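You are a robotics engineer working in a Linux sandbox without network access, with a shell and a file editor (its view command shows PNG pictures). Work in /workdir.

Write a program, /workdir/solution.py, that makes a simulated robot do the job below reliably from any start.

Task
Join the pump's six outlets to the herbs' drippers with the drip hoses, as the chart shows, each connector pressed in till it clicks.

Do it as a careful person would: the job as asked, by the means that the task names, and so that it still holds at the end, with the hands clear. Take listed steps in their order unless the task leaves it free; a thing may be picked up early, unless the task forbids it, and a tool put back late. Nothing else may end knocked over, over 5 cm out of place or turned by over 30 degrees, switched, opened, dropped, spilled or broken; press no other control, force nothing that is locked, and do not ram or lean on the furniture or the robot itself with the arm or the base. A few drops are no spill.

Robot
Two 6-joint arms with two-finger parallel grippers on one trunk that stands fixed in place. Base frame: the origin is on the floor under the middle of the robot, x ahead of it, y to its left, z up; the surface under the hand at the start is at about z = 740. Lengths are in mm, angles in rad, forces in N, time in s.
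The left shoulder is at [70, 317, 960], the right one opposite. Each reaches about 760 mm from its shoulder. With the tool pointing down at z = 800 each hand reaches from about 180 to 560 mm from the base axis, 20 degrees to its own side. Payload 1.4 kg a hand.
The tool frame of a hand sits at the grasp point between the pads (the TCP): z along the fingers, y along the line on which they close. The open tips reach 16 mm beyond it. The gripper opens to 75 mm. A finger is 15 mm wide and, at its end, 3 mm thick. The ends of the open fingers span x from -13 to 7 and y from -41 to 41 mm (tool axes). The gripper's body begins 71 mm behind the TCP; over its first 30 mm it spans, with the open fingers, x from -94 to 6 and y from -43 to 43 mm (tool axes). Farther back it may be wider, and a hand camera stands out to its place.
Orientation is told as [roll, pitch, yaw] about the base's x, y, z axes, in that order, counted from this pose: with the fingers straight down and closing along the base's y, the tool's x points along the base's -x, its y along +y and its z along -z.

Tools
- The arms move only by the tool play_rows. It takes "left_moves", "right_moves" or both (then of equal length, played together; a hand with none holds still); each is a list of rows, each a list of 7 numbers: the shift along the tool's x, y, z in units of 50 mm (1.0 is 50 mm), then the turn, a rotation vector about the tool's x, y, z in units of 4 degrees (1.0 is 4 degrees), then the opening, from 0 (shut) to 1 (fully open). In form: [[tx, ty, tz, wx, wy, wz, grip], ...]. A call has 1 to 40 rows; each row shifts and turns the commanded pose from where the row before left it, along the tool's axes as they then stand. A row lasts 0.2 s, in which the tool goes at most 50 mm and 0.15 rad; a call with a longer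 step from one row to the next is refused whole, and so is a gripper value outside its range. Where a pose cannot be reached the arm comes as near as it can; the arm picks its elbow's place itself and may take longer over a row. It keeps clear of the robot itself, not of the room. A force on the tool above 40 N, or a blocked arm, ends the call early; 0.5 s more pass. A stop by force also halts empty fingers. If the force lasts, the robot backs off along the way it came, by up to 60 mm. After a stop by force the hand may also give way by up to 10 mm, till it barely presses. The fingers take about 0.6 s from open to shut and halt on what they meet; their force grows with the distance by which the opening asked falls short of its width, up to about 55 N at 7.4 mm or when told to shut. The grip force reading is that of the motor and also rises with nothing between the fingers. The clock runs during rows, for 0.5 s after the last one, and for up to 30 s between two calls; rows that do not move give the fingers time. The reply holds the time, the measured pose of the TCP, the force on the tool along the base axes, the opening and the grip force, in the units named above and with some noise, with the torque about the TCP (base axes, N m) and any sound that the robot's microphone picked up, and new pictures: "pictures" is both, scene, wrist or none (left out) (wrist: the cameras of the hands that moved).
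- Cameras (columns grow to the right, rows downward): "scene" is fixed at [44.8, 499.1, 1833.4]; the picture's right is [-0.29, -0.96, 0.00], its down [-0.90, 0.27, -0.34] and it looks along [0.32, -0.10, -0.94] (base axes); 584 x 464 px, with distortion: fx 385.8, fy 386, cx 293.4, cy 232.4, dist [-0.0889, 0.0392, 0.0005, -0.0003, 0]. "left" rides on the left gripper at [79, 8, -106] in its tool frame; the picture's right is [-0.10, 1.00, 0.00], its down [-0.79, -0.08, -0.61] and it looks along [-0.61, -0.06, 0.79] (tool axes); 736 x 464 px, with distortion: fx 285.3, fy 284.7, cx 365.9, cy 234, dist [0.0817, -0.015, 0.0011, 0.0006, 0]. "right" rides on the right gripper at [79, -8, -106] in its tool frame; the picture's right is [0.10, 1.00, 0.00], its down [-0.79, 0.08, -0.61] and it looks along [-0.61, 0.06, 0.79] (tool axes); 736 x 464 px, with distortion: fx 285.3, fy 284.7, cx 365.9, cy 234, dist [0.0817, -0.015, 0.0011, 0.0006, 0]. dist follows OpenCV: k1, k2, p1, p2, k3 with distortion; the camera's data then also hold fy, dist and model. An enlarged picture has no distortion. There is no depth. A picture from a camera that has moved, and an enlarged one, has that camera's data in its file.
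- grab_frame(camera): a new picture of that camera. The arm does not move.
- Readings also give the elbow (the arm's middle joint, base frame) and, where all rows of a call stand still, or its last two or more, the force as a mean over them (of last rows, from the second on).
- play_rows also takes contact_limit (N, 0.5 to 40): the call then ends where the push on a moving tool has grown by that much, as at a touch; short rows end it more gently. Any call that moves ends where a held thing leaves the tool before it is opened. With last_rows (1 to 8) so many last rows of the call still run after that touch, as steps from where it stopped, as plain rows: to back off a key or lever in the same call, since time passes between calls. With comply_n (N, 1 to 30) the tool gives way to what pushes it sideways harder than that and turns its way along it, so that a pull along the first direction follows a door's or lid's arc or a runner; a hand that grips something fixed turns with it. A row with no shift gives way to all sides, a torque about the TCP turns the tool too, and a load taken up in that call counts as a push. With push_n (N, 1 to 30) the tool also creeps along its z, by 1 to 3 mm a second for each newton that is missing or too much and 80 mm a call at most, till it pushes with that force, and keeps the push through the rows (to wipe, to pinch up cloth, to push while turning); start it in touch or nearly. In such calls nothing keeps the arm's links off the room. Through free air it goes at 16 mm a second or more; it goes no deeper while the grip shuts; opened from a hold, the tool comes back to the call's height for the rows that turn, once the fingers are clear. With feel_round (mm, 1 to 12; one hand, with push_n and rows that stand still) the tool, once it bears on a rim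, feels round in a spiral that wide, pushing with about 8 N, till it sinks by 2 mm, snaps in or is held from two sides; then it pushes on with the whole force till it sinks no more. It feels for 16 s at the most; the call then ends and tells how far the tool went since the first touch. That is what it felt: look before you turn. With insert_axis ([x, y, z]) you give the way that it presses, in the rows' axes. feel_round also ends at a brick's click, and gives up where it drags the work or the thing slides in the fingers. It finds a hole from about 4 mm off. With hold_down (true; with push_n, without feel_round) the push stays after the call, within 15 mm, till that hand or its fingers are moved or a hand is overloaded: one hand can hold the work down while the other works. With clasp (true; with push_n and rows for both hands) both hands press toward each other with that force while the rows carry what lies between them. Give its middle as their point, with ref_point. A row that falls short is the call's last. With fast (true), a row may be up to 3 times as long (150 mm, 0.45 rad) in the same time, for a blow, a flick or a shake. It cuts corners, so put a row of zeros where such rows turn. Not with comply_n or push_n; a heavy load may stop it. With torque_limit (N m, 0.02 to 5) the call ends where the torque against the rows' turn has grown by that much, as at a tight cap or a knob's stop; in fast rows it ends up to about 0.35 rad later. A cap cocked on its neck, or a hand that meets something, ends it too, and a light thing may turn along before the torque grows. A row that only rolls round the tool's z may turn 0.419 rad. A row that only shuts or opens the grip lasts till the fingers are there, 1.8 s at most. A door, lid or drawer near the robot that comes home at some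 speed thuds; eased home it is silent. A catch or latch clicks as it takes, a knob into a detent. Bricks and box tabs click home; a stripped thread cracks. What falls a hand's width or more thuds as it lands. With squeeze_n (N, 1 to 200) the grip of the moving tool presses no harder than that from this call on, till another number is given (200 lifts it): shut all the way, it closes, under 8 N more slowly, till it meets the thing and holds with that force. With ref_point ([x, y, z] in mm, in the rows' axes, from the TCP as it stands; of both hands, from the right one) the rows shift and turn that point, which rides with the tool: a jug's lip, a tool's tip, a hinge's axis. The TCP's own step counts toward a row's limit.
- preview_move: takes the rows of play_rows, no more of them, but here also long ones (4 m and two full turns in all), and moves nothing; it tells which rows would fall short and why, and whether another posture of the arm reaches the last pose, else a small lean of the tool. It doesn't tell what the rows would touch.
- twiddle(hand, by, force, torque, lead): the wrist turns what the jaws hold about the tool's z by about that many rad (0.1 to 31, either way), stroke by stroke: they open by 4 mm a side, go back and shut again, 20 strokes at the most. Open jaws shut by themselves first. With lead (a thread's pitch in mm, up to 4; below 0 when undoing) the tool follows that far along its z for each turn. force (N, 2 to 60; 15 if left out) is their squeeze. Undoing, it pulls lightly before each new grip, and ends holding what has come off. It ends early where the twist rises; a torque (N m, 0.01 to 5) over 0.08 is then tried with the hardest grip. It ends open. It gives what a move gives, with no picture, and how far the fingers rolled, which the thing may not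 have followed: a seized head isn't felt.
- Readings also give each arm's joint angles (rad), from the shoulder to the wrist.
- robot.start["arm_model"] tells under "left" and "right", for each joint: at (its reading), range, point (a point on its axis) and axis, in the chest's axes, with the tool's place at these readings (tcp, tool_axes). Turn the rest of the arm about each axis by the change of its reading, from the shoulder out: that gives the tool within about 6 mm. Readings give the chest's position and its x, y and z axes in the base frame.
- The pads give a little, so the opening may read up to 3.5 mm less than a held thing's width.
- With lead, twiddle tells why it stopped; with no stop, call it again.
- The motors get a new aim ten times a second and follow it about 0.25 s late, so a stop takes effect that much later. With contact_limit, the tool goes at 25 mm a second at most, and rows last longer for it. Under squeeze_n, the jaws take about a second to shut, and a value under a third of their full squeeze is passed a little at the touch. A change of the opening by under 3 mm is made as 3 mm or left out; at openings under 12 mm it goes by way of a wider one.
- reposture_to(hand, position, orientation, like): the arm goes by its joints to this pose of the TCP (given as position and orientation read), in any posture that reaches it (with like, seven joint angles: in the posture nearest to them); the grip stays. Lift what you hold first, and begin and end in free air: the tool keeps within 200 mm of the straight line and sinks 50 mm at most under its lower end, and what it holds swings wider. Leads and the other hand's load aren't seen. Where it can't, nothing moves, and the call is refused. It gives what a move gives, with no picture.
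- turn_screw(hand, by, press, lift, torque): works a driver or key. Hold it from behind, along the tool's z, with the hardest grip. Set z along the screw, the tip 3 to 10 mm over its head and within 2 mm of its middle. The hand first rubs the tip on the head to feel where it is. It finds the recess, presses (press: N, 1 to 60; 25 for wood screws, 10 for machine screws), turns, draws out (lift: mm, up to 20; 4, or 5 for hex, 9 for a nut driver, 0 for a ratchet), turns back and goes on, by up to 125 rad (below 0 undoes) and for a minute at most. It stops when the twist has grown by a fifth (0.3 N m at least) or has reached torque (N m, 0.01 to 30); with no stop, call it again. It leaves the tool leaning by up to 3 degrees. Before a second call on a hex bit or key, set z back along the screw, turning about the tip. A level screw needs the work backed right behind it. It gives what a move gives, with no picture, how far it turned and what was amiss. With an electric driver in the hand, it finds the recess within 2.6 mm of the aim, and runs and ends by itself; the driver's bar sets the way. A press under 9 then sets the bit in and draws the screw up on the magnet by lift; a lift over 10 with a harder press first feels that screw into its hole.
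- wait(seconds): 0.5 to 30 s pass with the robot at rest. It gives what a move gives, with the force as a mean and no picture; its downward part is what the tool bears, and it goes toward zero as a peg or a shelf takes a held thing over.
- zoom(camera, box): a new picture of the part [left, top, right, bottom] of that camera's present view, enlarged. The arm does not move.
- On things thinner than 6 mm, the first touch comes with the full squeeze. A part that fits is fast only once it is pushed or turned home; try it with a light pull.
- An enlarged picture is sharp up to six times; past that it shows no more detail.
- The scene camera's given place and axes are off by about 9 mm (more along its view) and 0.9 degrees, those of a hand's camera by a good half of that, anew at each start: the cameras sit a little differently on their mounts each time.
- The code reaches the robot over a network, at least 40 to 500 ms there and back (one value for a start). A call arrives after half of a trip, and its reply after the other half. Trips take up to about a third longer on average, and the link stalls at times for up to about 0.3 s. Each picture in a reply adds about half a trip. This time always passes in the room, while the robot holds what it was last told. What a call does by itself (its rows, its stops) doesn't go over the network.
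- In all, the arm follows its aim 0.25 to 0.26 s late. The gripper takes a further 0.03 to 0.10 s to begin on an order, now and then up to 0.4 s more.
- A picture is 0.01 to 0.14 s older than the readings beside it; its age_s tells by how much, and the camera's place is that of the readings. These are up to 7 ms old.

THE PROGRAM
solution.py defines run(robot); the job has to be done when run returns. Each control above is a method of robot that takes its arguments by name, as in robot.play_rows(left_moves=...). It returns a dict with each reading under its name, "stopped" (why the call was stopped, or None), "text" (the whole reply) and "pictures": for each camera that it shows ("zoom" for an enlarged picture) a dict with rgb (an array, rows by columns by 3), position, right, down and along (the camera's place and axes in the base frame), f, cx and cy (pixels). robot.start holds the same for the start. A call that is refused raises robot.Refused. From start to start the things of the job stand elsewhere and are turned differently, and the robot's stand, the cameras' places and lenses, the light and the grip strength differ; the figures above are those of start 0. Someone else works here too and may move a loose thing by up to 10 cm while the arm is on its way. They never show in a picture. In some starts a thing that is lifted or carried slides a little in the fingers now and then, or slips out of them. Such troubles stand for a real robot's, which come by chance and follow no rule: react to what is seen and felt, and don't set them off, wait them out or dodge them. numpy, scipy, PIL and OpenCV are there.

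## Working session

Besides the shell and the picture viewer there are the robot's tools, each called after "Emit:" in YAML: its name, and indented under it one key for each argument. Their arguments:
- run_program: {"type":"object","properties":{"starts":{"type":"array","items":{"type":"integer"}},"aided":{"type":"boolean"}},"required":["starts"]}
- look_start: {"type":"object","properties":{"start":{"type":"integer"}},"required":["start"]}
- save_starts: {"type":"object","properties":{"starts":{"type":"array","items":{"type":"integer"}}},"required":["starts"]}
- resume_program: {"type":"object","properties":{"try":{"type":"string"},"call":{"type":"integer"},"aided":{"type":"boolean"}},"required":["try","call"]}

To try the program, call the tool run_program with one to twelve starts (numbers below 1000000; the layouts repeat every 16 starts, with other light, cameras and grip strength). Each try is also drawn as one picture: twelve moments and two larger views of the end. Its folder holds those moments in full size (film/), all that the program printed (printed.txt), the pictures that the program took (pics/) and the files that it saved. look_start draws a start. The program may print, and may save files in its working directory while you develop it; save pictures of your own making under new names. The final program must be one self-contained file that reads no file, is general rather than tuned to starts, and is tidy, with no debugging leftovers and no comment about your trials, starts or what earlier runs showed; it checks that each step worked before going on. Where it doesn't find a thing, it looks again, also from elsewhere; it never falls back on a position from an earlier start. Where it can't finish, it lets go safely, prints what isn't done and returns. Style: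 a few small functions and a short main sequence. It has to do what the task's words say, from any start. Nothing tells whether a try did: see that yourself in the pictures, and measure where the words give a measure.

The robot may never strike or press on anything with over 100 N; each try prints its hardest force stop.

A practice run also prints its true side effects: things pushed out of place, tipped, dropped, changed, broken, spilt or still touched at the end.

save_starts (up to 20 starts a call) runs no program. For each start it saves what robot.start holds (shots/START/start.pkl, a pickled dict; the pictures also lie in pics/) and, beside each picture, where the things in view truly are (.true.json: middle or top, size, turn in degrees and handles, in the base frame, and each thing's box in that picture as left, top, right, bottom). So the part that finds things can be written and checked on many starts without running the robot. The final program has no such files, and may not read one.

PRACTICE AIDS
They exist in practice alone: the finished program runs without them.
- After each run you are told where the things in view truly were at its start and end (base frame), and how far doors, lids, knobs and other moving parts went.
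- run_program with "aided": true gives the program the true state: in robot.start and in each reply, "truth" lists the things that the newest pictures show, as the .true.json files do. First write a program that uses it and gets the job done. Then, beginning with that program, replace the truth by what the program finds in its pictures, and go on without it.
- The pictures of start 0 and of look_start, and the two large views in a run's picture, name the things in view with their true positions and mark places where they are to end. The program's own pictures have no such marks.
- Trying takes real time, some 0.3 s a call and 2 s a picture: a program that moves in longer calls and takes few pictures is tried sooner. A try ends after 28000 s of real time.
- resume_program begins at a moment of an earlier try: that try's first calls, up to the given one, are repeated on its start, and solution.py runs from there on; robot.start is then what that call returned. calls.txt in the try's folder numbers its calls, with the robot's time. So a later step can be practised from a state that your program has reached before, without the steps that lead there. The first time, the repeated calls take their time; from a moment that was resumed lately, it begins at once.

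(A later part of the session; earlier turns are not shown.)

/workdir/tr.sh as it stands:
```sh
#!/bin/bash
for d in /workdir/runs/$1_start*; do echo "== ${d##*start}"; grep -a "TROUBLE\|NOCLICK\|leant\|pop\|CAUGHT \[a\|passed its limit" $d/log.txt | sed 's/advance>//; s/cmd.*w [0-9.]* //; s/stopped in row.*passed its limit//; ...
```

Emit:
run_program:
  starts: [226,227,242,243,233,230,235,239,229,231,224,234]

```text
start 226: the program ran to its end; ended at 2432 s after 1826 calls; force stops 3, the hardest at 51 N; side effects: dp planter tipped; dp planter was pushed out of place; dp hose6 is still touched; picture: runs/049_start226/film.png
truly, at the start (base frame, mm): drip hose middle [377.0, -65.0, 742.0]; hose connector middle [282.0, -78.0, 747.0], turned 83.0 degrees; hose connector middle [285.0, -38.0, 747.0], turned -92.0 degrees; drip hose middle [299.0, 645.0, 742.0]; hose connector middle [316.0, 739.0, 747.0], turned -25.0 degrees; hose connector middle [353.0, 724.0, 747.0], turned 160.0 degrees; drip hose middle [430.0, 663.0, 742.0]; hose connector middle [410.0, 757.0, 747.0], turned -2.0 degrees; hose connector middle [450.0, 757.0, 747.0], turned -177.0 degrees; drip hose middle [505.0, 684.0, 742.0]; hose connector middle [482.0, 777.0, 747.0], turned 0.0 degrees; hose connector middle [523.0, 778.0, 747.0], turned -176.0 degrees; drip hose middle [470.0, 63.0, 744.0]; hose connector middle [377.0, 46.0, 747.0], turned -70.0 degrees; hose connector middle [376.0, 86.0, 747.0], turned 94.0 degrees; drip hose middle [454.0, -164.0, 742.0]
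truly, at the end (base frame, mm): drip hose middle [361.0, -393.0, 851.0]; hose connector middle [403.0, -392.0, 723.0], turned 127.0 degrees; hose connector middle [297.0, -396.0, 933.0], turned -10.0 degrees; drip hose middle [281.0, -463.0, 877.0]; hose connector middle [302.0, -431.0, 878.0], turned -19.0 degrees; drip hose middle [286.0, -394.0, 958.0]; hose connector middle [290.0, -359.0, 988.0], turned -19.0 degrees; drip hose middle [307.0, -503.0, 801.0]; drip hose middle [243.0, -287.0, 973.0]; hose connector middle [150.0, -232.0, 964.0], turned 12.0 degrees; hose connector middle [260.0, -285.0, 944.0], turned 36.0 degrees; drip hose middle [275.0, -370.0, 1003.0]; hose connector middle [227.0, -353.0, 930.0], turned 136.0 degrees; hose connector middle [284.0, -323.0, 1045.0], turned -24.0 degrees; herb watering set middle [284.0, -368.0, 874.0], turned -81.0 degrees; watering chart middle [567.0, 306.0, 873.0], turned -85.0 degrees
A step has failed: a connector is not where it was.
A step has failed: the right hand missed the waist of a connector.
Outlet 4 is not joined to its dripper.

start 227: the program ran to its end; ended at 35 s after 32 calls; force stops 0; side effects: none; picture: runs/049_start227/film.png
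truly, at the start (base frame, mm): drip hose middle [426.0, -112.0, 742.0]; hose connector middle [342.0, -157.0, 747.0], turned 104.0 degrees; hose connector middle [331.0, -118.0, 747.0], turned -72.0 degrees; drip hose middle [427.0, 619.0, 744.0]; hose connector middle [386.0, 705.0, 747.0], turned 11.0 degrees; hose connector middle [424.0, 715.0, 747.0], turned 15.0 degrees; drip hose middle [482.0, 613.0, 742.0]; hose connector middle [460.0, 706.0, 747.0], turned -2.0 degrees; hose connector middle [500.0, 706.0, 747.0], turned -177.0 degrees; drip hose middle [556.0, 624.0, 742.0]; hose connector middle [534.0, 716.0, 747.0], turned -1.0 degrees; hose connector middle [574.0, 717.0, 747.0], turned -176.0 degrees; drip hose middle [547.0, 64.0, 745.0]; hose connector middle [475.0, 3.0, 747.0], turned -60.0 degrees; hose connector middle [454.0, 37.0, 747.0], turned 123.0 degrees; drip hose middle [590.0, -178.0, 742.0]
truly, at the end (base frame, mm): drip hose middle [426.0, -112.0, 742.0]; hose connector middle [342.0, -157.0, 747.0], turned 104.0 degrees; hose connector middle [331.0, -118.0, 747.0], turned -72.0 degrees; drip hose middle [427.0, 619.0, 744.0]; hose connector middle [386.0, 705.0, 747.0], turned 11.0 degrees; hose connector middle [424.0, 715.0, 747.0], turned 15.0 degrees; drip hose middle [482.0, 613.0, 742.0]; hose connector middle [460.0, 706.0, 747.0], turned -2.0 degrees; hose connector middle [500.0, 706.0, 747.0], turned -177.0 degrees; drip hose middle [556.0, 624.0, 742.0]; hose connector middle [534.0, 716.0, 747.0], turned -1.0 degrees; hose connector middle [574.0, 717.0, 747.0], turned -176.0 degrees; drip hose middle [547.0, 64.0, 745.0]; hose connector middle [475.0, 3.0, 747.0], turned -60.0 degrees; hose connector middle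 [454.0, 37.0, 747.0], turned 123.0 degrees; drip hose middle [590.0, -178.0, 742.0]
A step has failed: the fingertips are not to be seen.
A step has failed: the fingertips are not to be seen.
No outlet is joined to its dripper.

start 242: the program ran to its end; ended at 1626 s after 1066 calls; force stops 0; side effects: none; picture: runs/049_start242/film.png
truly, at the start (base frame, mm): drip hose middle [377.0, -65.0, 742.0]; hose connector middle [282.0, -78.0, 747.0], turned 83.0 degrees; hose connector middle [285.0, -38.0, 747.0], turned -92.0 degrees; drip hose middle [299.0, 645.0, 742.0]; hose connector middle [316.0, 739.0, 747.0], turned -25.0 degrees; hose connector middle [354.0, 724.0, 747.0], turned 160.0 degrees; drip hose middle [430.0, 663.0, 742.0]; hose connector middle [410.0, 756.0, 747.0], turned -2.0 degrees; hose connector middle [450.0, 756.0, 747.0], turned -178.0 degrees; drip hose middle [506.0, 684.0, 742.0]; hose connector middle [483.0, 777.0, 747.0], turned 0.0 degrees; hose connector middle [523.0, 778.0, 747.0], turned -176.0 degrees; drip hose middle [470.0, 62.0, 744.0]; hose connector middle [377.0, 46.0, 747.0], turned -70.0 degrees; hose connector middle [376.0, 85.0, 747.0], turned 94.0 degrees; drip hose middle [454.0, -164.0, 742.0]
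truly, at the end (base frame, mm): drip hose middle [376.0, 291.0, 852.0]; hose connector middle [369.0, 357.0, 833.0], turned -21.0 degrees; hose connector middle [298.0, 264.0, 807.0], turned -12.0 degrees; drip hose middle [353.0, 276.0, 864.0]; hose connector middle [298.0, 344.0, 807.0], turned 37.0 degrees; hose connector middle [369.0, 291.0, 833.0], turned -23.0 degrees; drip hose middle [363.0, 382.0, 866.0]; hose connector middle [297.0, 424.0, 807.0], turned 56.0 degrees; hose connector middle [369.0, 423.0, 833.0], turned -32.0 degrees; drip hose middle [377.0, 199.0, 845.0]; hose connector middle [369.0, 225.0, 833.0], turned -15.0 degrees; hose connector middle [298.0, 224.0, 807.0], turned -56.0 degrees; drip hose middle [293.0, 239.0, 813.0]; hose connector middle [363.0, 182.0, 752.0], turned -165.0 degrees; hose connector middle [297.0, 304.0, 807.0], turned 164.0 degrees; drip hose middle [374.0, 415.0, 861.0]
Outlet 4 is joined, but one of its two clicks was not heard.

start 243: the program ran to its end; ended at 2153 s after 1365 calls; force stops 1, the hardest at 45 N; side effects: none; picture: runs/049_start243/film.png
truly, at the start (base frame, mm): drip hose middle [426.0, -112.0, 742.0]; hose connector middle [342.0, -157.0, 747.0], turned 104.0 degrees; hose connector middle [331.0, -118.0, 747.0], turned -72.0 degrees; drip hose middle [427.0, 619.0, 744.0]; hose connector middle [386.0, 705.0, 747.0], turned 11.0 degrees; hose connector middle [424.0, 715.0, 747.0], turned 15.0 degrees; drip hose middle [482.0, 613.0, 742.0]; hose connector middle [460.0, 706.0, 747.0], turned -2.0 degrees; hose connector middle [500.0, 706.0, 747.0], turned -177.0 degrees; drip hose middle [556.0, 624.0, 742.0]; hose connector middle [534.0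, 716.0, 747.0], turned -1.0 degrees; hose connector middle [574.0, 717.0, 747.0], turned -176.0 degrees; drip hose middle [547.0, 64.0, 745.0]; hose connector middle [475.0, 3.0, 747.0], turned -60.0 degrees; hose connector middle [454.0, 37.0, 747.0], turned 123.0 degrees; drip hose middle [590.0, -178.0, 742.0]
truly, at the end (base frame, mm): drip hose middle [431.0, 393.0, 852.0]; hose connector middle [417.0, 453.0, 833.0], turned -22.0 degrees; hose connector middle [352.0, 344.0, 807.0], turned -9.0 degrees; drip hose middle [434.0, 374.0, 849.0]; hose connector middle [421.0, 388.0, 833.0], turned -28.0 degrees; hose connector middle [350.0, 384.0, 807.0], turned -64.0 degrees; drip hose middle [445.0, 169.0, 849.0]; hose connector middle [434.0, 190.0, 833.0], turned -26.0 degrees; hose connector middle [362.0, 184.0, 807.0], turned -68.0 degrees; drip hose middle [393.0, 273.0, 899.0]; hose connector middle [430.0, 256.0, 833.0], turned -21.0 degrees; hose connector middle [355.0, 305.0, 807.0], turned -101.0 degrees; drip hose middle [398.0, 196.0, 876.0]; hose connector middle [356.0, 264.0, 807.0], turned 144.0 degrees; hose connector middle [438.0, 124.0, 833.0], turned 129.0 degrees; drip hose middle [438.0, 271.0, 852.0]

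start 233: the program ran to its end; ended at 1551 s after 931 calls; force stops 0; side effects: none; picture: runs/049_start233/film.png
truly, at the start (base frame, mm): drip hose middle [402.0, -16.0, 742.0]; hose connector middle [308.0, -35.0, 747.0], turned 87.0 degrees; hose connector middle [308.0, 5.0, 747.0], turned -88.0 degrees; drip hose middle [289.0, 716.0, 742.0]; hose connector middle [265.0, 809.0, 747.0], turned 0.0 degrees; hose connector middle [305.0, 811.0, 747.0], turned -175.0 degrees; drip hose middle [352.0, 725.0, 742.0]; hose connector middle [340.0, 820.0, 747.0], turned -8.0 degrees; hose connector middle [380.0, 816.0, 747.0], turned 177.0 degrees; drip hose middle [448.0, 715.0, 742.0]; hose connector middle [430.0, 808.0, 747.0], turned -3.0 degrees; hose connector middle [471.0, 808.0, 747.0], turned -179.0 degrees; drip hose middle [456.0, 39.0, 742.0]; hose connector middle [363.0, 61.0, 747.0], turned 63.0 degrees; hose connector middle [380.0, 97.0, 747.0], turned -113.0 degrees; drip hose middle [319.0, -90.0, 742.0]
truly, at the end (base frame, mm): drip hose middle [336.0, 366.0, 856.0]; hose connector middle [325.0, 431.0, 833.0], turned -17.0 degrees; hose connector middle [261.0, 333.0, 807.0], turned -2.0 degrees; drip hose middle [344.0, 278.0, 840.0]; hose connector middle [264.0, 293.0, 807.0], turned 85.0 degrees; hose connector middle [335.0, 299.0, 833.0], turned -24.0 degrees; drip hose middle [314.0, 347.0, 865.0]; hose connector middle [255.0, 412.0, 807.0], turned 29.0 degrees; hose connector middle [330.0, 365.0, 833.0], turned -24.0 degrees; drip hose middle [298.0, 305.0, 888.0]; hose connector middle [340.0, 234.0, 833.0], turned -25.0 degrees; hose connector middle [257.0, 373.0, 807.0], turned -109.0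 degrees; drip hose middle [327.0, 495.0, 849.0]; hose connector middle [315.0, 562.0, 833.0], turned -18.0 degrees; hose connector middle [252.0, 453.0, 808.0], turned -6.0 degrees; drip hose middle [330.0, 486.0, 848.0]

start 230: the program ran to its end; ended at 1548 s after 1086 calls; force stops 0; side effects: none; picture: runs/049_start230/film.png
truly, at the start (base frame, mm): drip hose middle [323.0, -15.0, 742.0]; hose connector middle [240.0, -62.0, 747.0], turned 106.0 degrees; hose connector middle [228.0, -24.0, 747.0], turned -70.0 degrees; drip hose middle [303.0, 720.0, 742.0]; hose connector middle [277.0, 812.0, 747.0], turned 1.0 degrees; hose connector middle [318.0, 814.0, 747.0], turned -174.0 degrees; drip hose middle [381.0, 723.0, 743.0]; hose connector middle [357.0, 816.0, 747.0], turned -1.0 degrees; hose connector middle [398.0, 817.0, 747.0], turned -168.0 degrees; drip hose middle [435.0, 726.0, 743.0]; hose connector middle [441.0, 821.0, 747.0], turned 163.0 degrees; hose connector middle [480.0, 810.0, 747.0], turned 168.0 degrees; drip hose middle [460.0, 132.0, 742.0]; hose connector middle [379.0, 82.0, 747.0], turned 107.0 degrees; hose connector middle [365.0, 120.0, 747.0], turned -68.0 degrees; drip hose middle [412.0, -69.0, 742.0]
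truly, at the end (base frame, mm): drip hose middle [322.0, 456.0, 859.0]; hose connector middle [258.0, 496.0, 807.0], turned 92.0 degrees; hose connector middle [330.0, 493.0, 833.0], turned -29.0 degrees; drip hose middle [269.0, 289.0, 878.0]; hose connector middle [253.0, 376.0, 807.0], turned 32.0 degrees; hose connector middle [320.0, 229.0, 834.0], turned -12.0 degrees; drip hose middle [326.0, 280.0, 832.0]; hose connector middle [251.0, 296.0, 807.0], turned 105.0 degrees; hose connector middle [323.0, 295.0, 833.0], turned -12.0 degrees; drip hose middle [301.0, 346.0, 851.0]; hose connector middle [255.0, 416.0, 807.0], turned 44.0 degrees; hose connector middle [325.0, 361.0, 833.0], turned -14.0 degrees; drip hose middle [337.0, 491.0, 852.0]; hose connector middle [332.0, 559.0, 833.0], turned -29.0 degrees; hose connector middle [257.0, 457.0, 807.0], turned -6.0 degrees; drip hose middle [327.0, 362.0, 830.0]

start 235: the program ran to its end; ended at 1301 s after 972 calls; force stops 0; side effects: none; picture: runs/049_start235/film.png
truly, at the start (base frame, mm): drip hose middle [529.0, -53.0, 743.0]; hose connector middle [472.0, -135.0, 747.0], turned 126.0 degrees; hose connector middle [435.0, -80.0, 751.0], turned -87.0 degrees; drip hose middle [290.0, 665.0, 742.0]; hose connector middle [312.0, 757.0, 747.0], turned -28.0 degrees; hose connector middle [348.0, 740.0, 747.0], turned 157.0 degrees; drip hose middle [414.0, 649.0, 742.0]; hose connector middle [440.0, 741.0, 747.0], turned 179.0 degrees; drip hose middle [499.0, 664.0, 742.0]; hose connector middle [473.0, 756.0, 747.0], turned 1.0 degrees; hose connector middle [513.0, 759.0, 747.0], turned -174.0 degrees; drip hose middle [492.0, 50.0, 742.0]; hose connector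 middle [407.0, 6.0, 747.0], turned 104.0 degrees; hose connector middle [396.0, 44.0, 747.0], turned -72.0 degrees; drip hose middle [403.0, -71.0, 743.0]; hose connector middle [321.0, -122.0, 747.0], turned 110.0 degrees
truly, at the end (base frame, mm): drip hose middle [385.0, 301.0, 847.0]; hose connector middle [374.0, 366.0, 833.0], turned -35.0 degrees; hose connector middle [309.0, 267.0, 807.0], turned -11.0 degrees; drip hose middle [330.0, 222.0, 882.0]; hose connector middle [305.0, 308.0, 807.0], turned 26.0 degrees; hose connector middle [387.0, 168.0, 834.0], turned -28.0 degrees; drip hose middle [381.0, 195.0, 844.0]; hose connector middle [311.0, 228.0, 807.0], turned 82.0 degrees; hose connector middle [383.0, 234.0, 833.0], turned -30.0 degrees; drip hose middle [362.0, 285.0, 862.0]; hose connector middle [303.0, 347.0, 807.0], turned 71.0 degrees; hose connector middle [378.0, 300.0, 833.0], turned -30.0 degrees; drip hose middle [377.0, 433.0, 842.0]; hose connector middle [300.0, 388.0, 807.0], turned 119.0 degrees; hose connector middle [365.0, 497.0, 833.0], turned -29.0 degrees; drip hose middle [361.0, 388.0, 862.0]

start 239: the program ran to its end; ended at 1458 s after 938 calls; force stops 0; side effects: none; picture: runs/049_start239/film.png
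truly, at the start (base frame, mm): drip hose middle [383.0, -74.0, 742.0]; hose connector middle [289.0, -89.0, 747.0], turned 85.0 degrees; hose connector middle [291.0, -49.0, 747.0], turned -91.0 degrees; drip hose middle [354.0, 678.0, 742.0]; hose connector middle [326.0, 769.0, 747.0], turned 3.0 degrees; hose connector middle [367.0, 772.0, 747.0], turned -173.0 degrees; drip hose middle [434.0, 680.0, 742.0]; hose connector middle [406.0, 771.0, 747.0], turned 3.0 degrees; hose connector middle [446.0, 775.0, 747.0], turned -172.0 degrees; drip hose middle [505.0, 668.0, 742.0]; hose connector middle [487.0, 761.0, 747.0], turned -3.0 degrees; hose connector middle [527.0, 761.0, 747.0], turned -179.0 degrees; drip hose middle [456.0, -11.0, 742.0]; hose connector middle [364.0, 16.0, 747.0], turned 59.0 degrees; hose connector middle [384.0, 52.0, 747.0], turned -116.0 degrees; drip hose middle [503.0, -178.0, 742.0]
truly, at the end (base frame, mm): drip hose middle [369.0, 387.0, 863.0]; hose connector middle [308.0, 430.0, 807.0], turned 95.0 degrees; hose connector middle [380.0, 425.0, 833.0], turned -34.0 degrees; drip hose middle [370.0, 197.0, 844.0]; hose connector middle [297.0, 230.0, 807.0], turned 92.0 degrees; hose connector middle [369.0, 227.0, 833.0], turned -12.0 degrees; drip hose middle [355.0, 280.0, 862.0]; hose connector middle [304.0, 350.0, 807.0], turned 57.0 degrees; hose connector middle [373.0, 293.0, 834.0], turned -14.0 degrees; drip hose middle [321.0, 214.0, 872.0]; hose connector middle [301.0, 310.0, 807.0], turned 48.0 degrees; hose connector middle [365.0, 161.0, 833.0], turned -14.0 degrees; drip hose middle [386.0, 421.0, 852.0]; hose connector middle [384.0, 491.0, 833.0], turned -41.0 degrees; hose connector middle [306.0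, 390.0, 807.0], turned -8.0 degrees; drip hose middle [379.0, 293.0, 847.0]

start 229: the program ran to its end; ended at 1486 s after 996 calls; force stops 0; side effects: none; picture: runs/049_start229/film.png
truly, at the start (base frame, mm): drip hose middle [370.0, -88.0, 743.0]; hose connector middle [276.0, -105.0, 747.0], turned 9.0 degrees; hose connector middle [277.0, -65.0, 747.0], turned -91.0 degrees; drip hose middle [312.0, 659.0, 742.0]; hose connector middle [311.0, 755.0, 747.0], turned -14.0 degrees; hose connector middle [350.0, 747.0, 747.0], turned 171.0 degrees; drip hose middle [406.0, 676.0, 742.0]; hose connector middle [394.0, 771.0, 747.0], turned -7.0 degrees; hose connector middle [434.0, 768.0, 747.0], turned 178.0 degrees; drip hose middle [514.0, 663.0, 742.0]; hose connector middle [486.0, 754.0, 747.0], turned 3.0 degrees; hose connector middle [526.0, 758.0, 747.0], turned -173.0 degrees; drip hose middle [501.0, 30.0, 742.0]; hose connector middle [415.0, -12.0, 747.0], turned 102.0 degrees; hose connector middle [405.0, 27.0, 747.0], turned -73.0 degrees; drip hose middle [481.0, -115.0, 743.0]
truly, at the end (base frame, mm): drip hose middle [402.0, 296.0, 854.0]; hose connector middle [395.0, 361.0, 833.0], turned -18.0 degrees; hose connector middle [324.0, 268.0, 807.0], turned -8.0 degrees; drip hose middle [386.0, 284.0, 863.0]; hose connector middle [324.0, 348.0, 807.0], turned 46.0 degrees; hose connector middle [396.0, 296.0, 833.0], turned -28.0 degrees; drip hose middle [401.0, 200.0, 845.0]; hose connector middle [324.0, 228.0, 808.0], turned 72.0 degrees; hose connector middle [396.0, 229.0, 833.0], turned -29.0 degrees; drip hose middle [360.0, 238.0, 887.0]; hose connector middle [323.0, 308.0, 807.0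], turned 33.0 degrees; hose connector middle [396.0, 164.0, 833.0], turned -27.0 degrees; drip hose middle [400.0, 422.0, 859.0]; hose connector middle [395.0, 493.0, 834.0], turned -37.0 degrees; hose connector middle [324.0, 388.0, 807.0], turned -6.0 degrees; drip hose middle [376.0, 386.0, 866.0]

start 231: the program ran to its end; ended at 1413 s after 989 calls; force stops 0; side effects: none; picture: runs/049_start231/film.png
truly, at the start (base frame, mm): drip hose middle [402.0, -15.0, 742.0]; hose connector middle [308.0, -35.0, 747.0], turned 88.0 degrees; hose connector middle [308.0, 5.0, 747.0], turned -88.0 degrees; drip hose middle [254.0, 717.0, 742.0]; hose connector middle [270.0, 811.0, 747.0], turned -24.0 degrees; hose connector middle [307.0, 797.0, 747.0], turned 161.0 degrees; drip hose middle [365.0, 719.0, 742.0]; hose connector middle [352.0, 813.0, 747.0], turned -6.0 degrees; hose connector middle [392.0, 811.0, 747.0], turned 178.0 degrees; drip hose middle [446.0, 713.0, 742.0]; hose connector middle [430.0, 807.0, 747.0], turned -5.0 degrees; hose connector middle [471.0, 805.0, 747.0], turned -180.0 degrees; drip hose middle [322.0, 48.0, 742.0]; hose connector middle [230.0, 21.0, 747.0], turned 93.0 degrees; hose connector middle [227.0, 61.0, 747.0], turned -83.0 degrees; drip hose middle [466.0, -83.0, 742.0]
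truly, at the end (base frame, mm): drip hose middle [318.0, 410.0, 857.0]; hose connector middle [254.0, 453.0, 807.0], turned 86.0 degrees; hose connector middle [326.0, 448.0, 833.0], turned -17.0 degrees; drip hose middle [318.0, 229.0, 841.0]; hose connector middle [241.0, 253.0, 807.0], turned 98.0 degrees; hose connector middle [313.0, 250.0, 833.0], turned -15.0 degrees; drip hose middle [279.0, 263.0, 889.0]; hose connector middle [308.0, 184.0, 833.0], turned -16.0 degrees; hose connector middle [245.0, 333.0, 807.0], turned -108.0 degrees; drip hose middle [283.0, 305.0, 866.0]; hose connector middle [317.0, 316.0, 833.0], turned -22.0 degrees; hose connector middle [249.0, 374.0, 807.0], turned -95.0 degrees; drip hose middle [328.0, 451.0, 840.0]; hose connector middle [252.0, 413.0, 807.0], turned 169.0 degrees; hose connector middle [330.0, 513.0, 833.0], turned -16.0 degrees; drip hose middle [318.0, 317.0, 829.0]

start 224: the program ran to its end; ended at 1448 s after 953 calls; force stops 0; side effects: none; picture: runs/049_start224/film.png
truly, at the start (base frame, mm): drip hose middle [376.0, -34.0, 743.0]; hose connector middle [292.0, -78.0, 747.0], turned 93.0 degrees; hose connector middle [281.0, -40.0, 747.0], turned -72.0 degrees; drip hose middle [314.0, 666.0, 742.0]; hose connector middle [318.0, 762.0, 747.0], turned -16.0 degrees; hose connector middle [357.0, 752.0, 747.0], turned 168.0 degrees; drip hose middle [398.0, 677.0, 742.0]; hose connector middle [402.0, 773.0, 747.0], turned -17.0 degrees; hose connector middle [441.0, 763.0, 747.0], turned 168.0 degrees; drip hose middle [505.0, 661.0, 742.0]; hose connector middle [486.0, 754.0, 747.0], turned -3.0 degrees; hose connector middle [526.0, 754.0, 747.0], turned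 -178.0 degrees; drip hose middle [444.0, -9.0, 743.0]; hose connector middle [356.0, 28.0, 747.0], turned 48.0 degrees; hose connector middle [379.0, 61.0, 747.0], turned -81.0 degrees; drip hose middle [515.0, -126.0, 742.0]
truly, at the end (base frame, mm): drip hose middle [387.0, 294.0, 832.0]; hose connector middle [313.0, 271.0, 807.0], turned 140.0 degrees; hose connector middle [390.0, 361.0, 834.0], turned -34.0 degrees; drip hose middle [347.0, 205.0, 855.0]; hose connector middle [380.0, 163.0, 833.0], turned -14.0 degrees; hose connector middle [315.0, 312.0, 807.0], turned -102.0 degrees; drip hose middle [382.0, 201.0, 843.0]; hose connector middle [312.0, 232.0, 807.0], turned 134.0 degrees; hose connector middle [383.0, 229.0, 833.0], turned -12.0 degrees; drip hose middle [360.0, 282.0, 853.0]; hose connector middle [387.0, 295.0, 833.0], turned -15.0 degrees; hose connector middle [319.0, 352.0, 807.0], turned -95.0 degrees; drip hose middle [400.0, 423.0, 856.0]; hose connector middle [397.0, 493.0, 833.0], turned -22.0 degrees; hose connector middle [320.0, 392.0, 807.0], turned -9.0 degrees; drip hose middle [387.0, 392.0, 870.0]

start 234: the program ran to its end; ended at 1750 s after 982 calls; force stops 0; side effects: none; picture: runs/049_start234/film.png
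truly, at the start (base frame, mm): drip hose middle [367.0, -82.0, 745.0]; hose connector middle [276.0, -115.0, 747.0], turned 93.0 degrees; hose connector middle [273.0, -75.0, 747.0], turned 95.0 degrees; drip hose middle [356.0, 638.0, 742.0]; hose connector middle [320.0, 727.0, 747.0], turned 8.0 degrees; hose connector middle [360.0, 734.0, 747.0], turned -167.0 degrees; drip hose middle [430.0, 661.0, 742.0]; hose connector middle [405.0, 753.0, 747.0], turned 1.0 degrees; hose connector middle [445.0, 755.0, 747.0], turned -174.0 degrees; drip hose middle [507.0, 677.0, 742.0]; hose connector middle [487.0, 771.0, 747.0], turned -2.0 degrees; hose connector middle [527.0, 771.0, 747.0], turned -177.0 degrees; drip hose middle [410.0, -57.0, 743.0]; hose connector middle [322.0, -18.0, 747.0], turned 50.0 degrees; hose connector middle [346.0, 14.0, 747.0], turned -125.0 degrees; drip hose middle [469.0, -134.0, 743.0]
truly, at the end (base frame, mm): drip hose middle [378.0, 351.0, 866.0]; hose connector middle [316.0, 390.0, 807.0], turned 95.0 degrees; hose connector middle [388.0, 389.0, 833.0], turned -32.0 degrees; drip hose middle [393.0, 164.0, 845.0]; hose connector middle [385.0, 191.0, 833.0], turned -23.0 degrees; hose connector middle [314.0, 190.0, 807.0], turned -57.0 degrees; drip hose middle [369.0, 242.0, 864.0]; hose connector middle [315.0, 310.0, 807.0], turned 41.0 degrees; hose connector middle [386.0, 257.0, 833.0], turned -17.0 degrees; drip hose middle [350.0, 201.0, 890.0]; hose connector middle [384.0, 125.0, 833.0], turned -26.0 degrees; hose connector middle [314.0, 271.0, 807.0], turned -106.0 degrees; drip hose middle [391.0, 392.0, 840.0]; hose connector middle [316.0, 351.0, 807.0], turned 164.0 degrees; hose connector middle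 [389.0, 454.0, 833.0], turned -31.0 degrees; drip hose middle [391.0, 255.0, 852.0]
```

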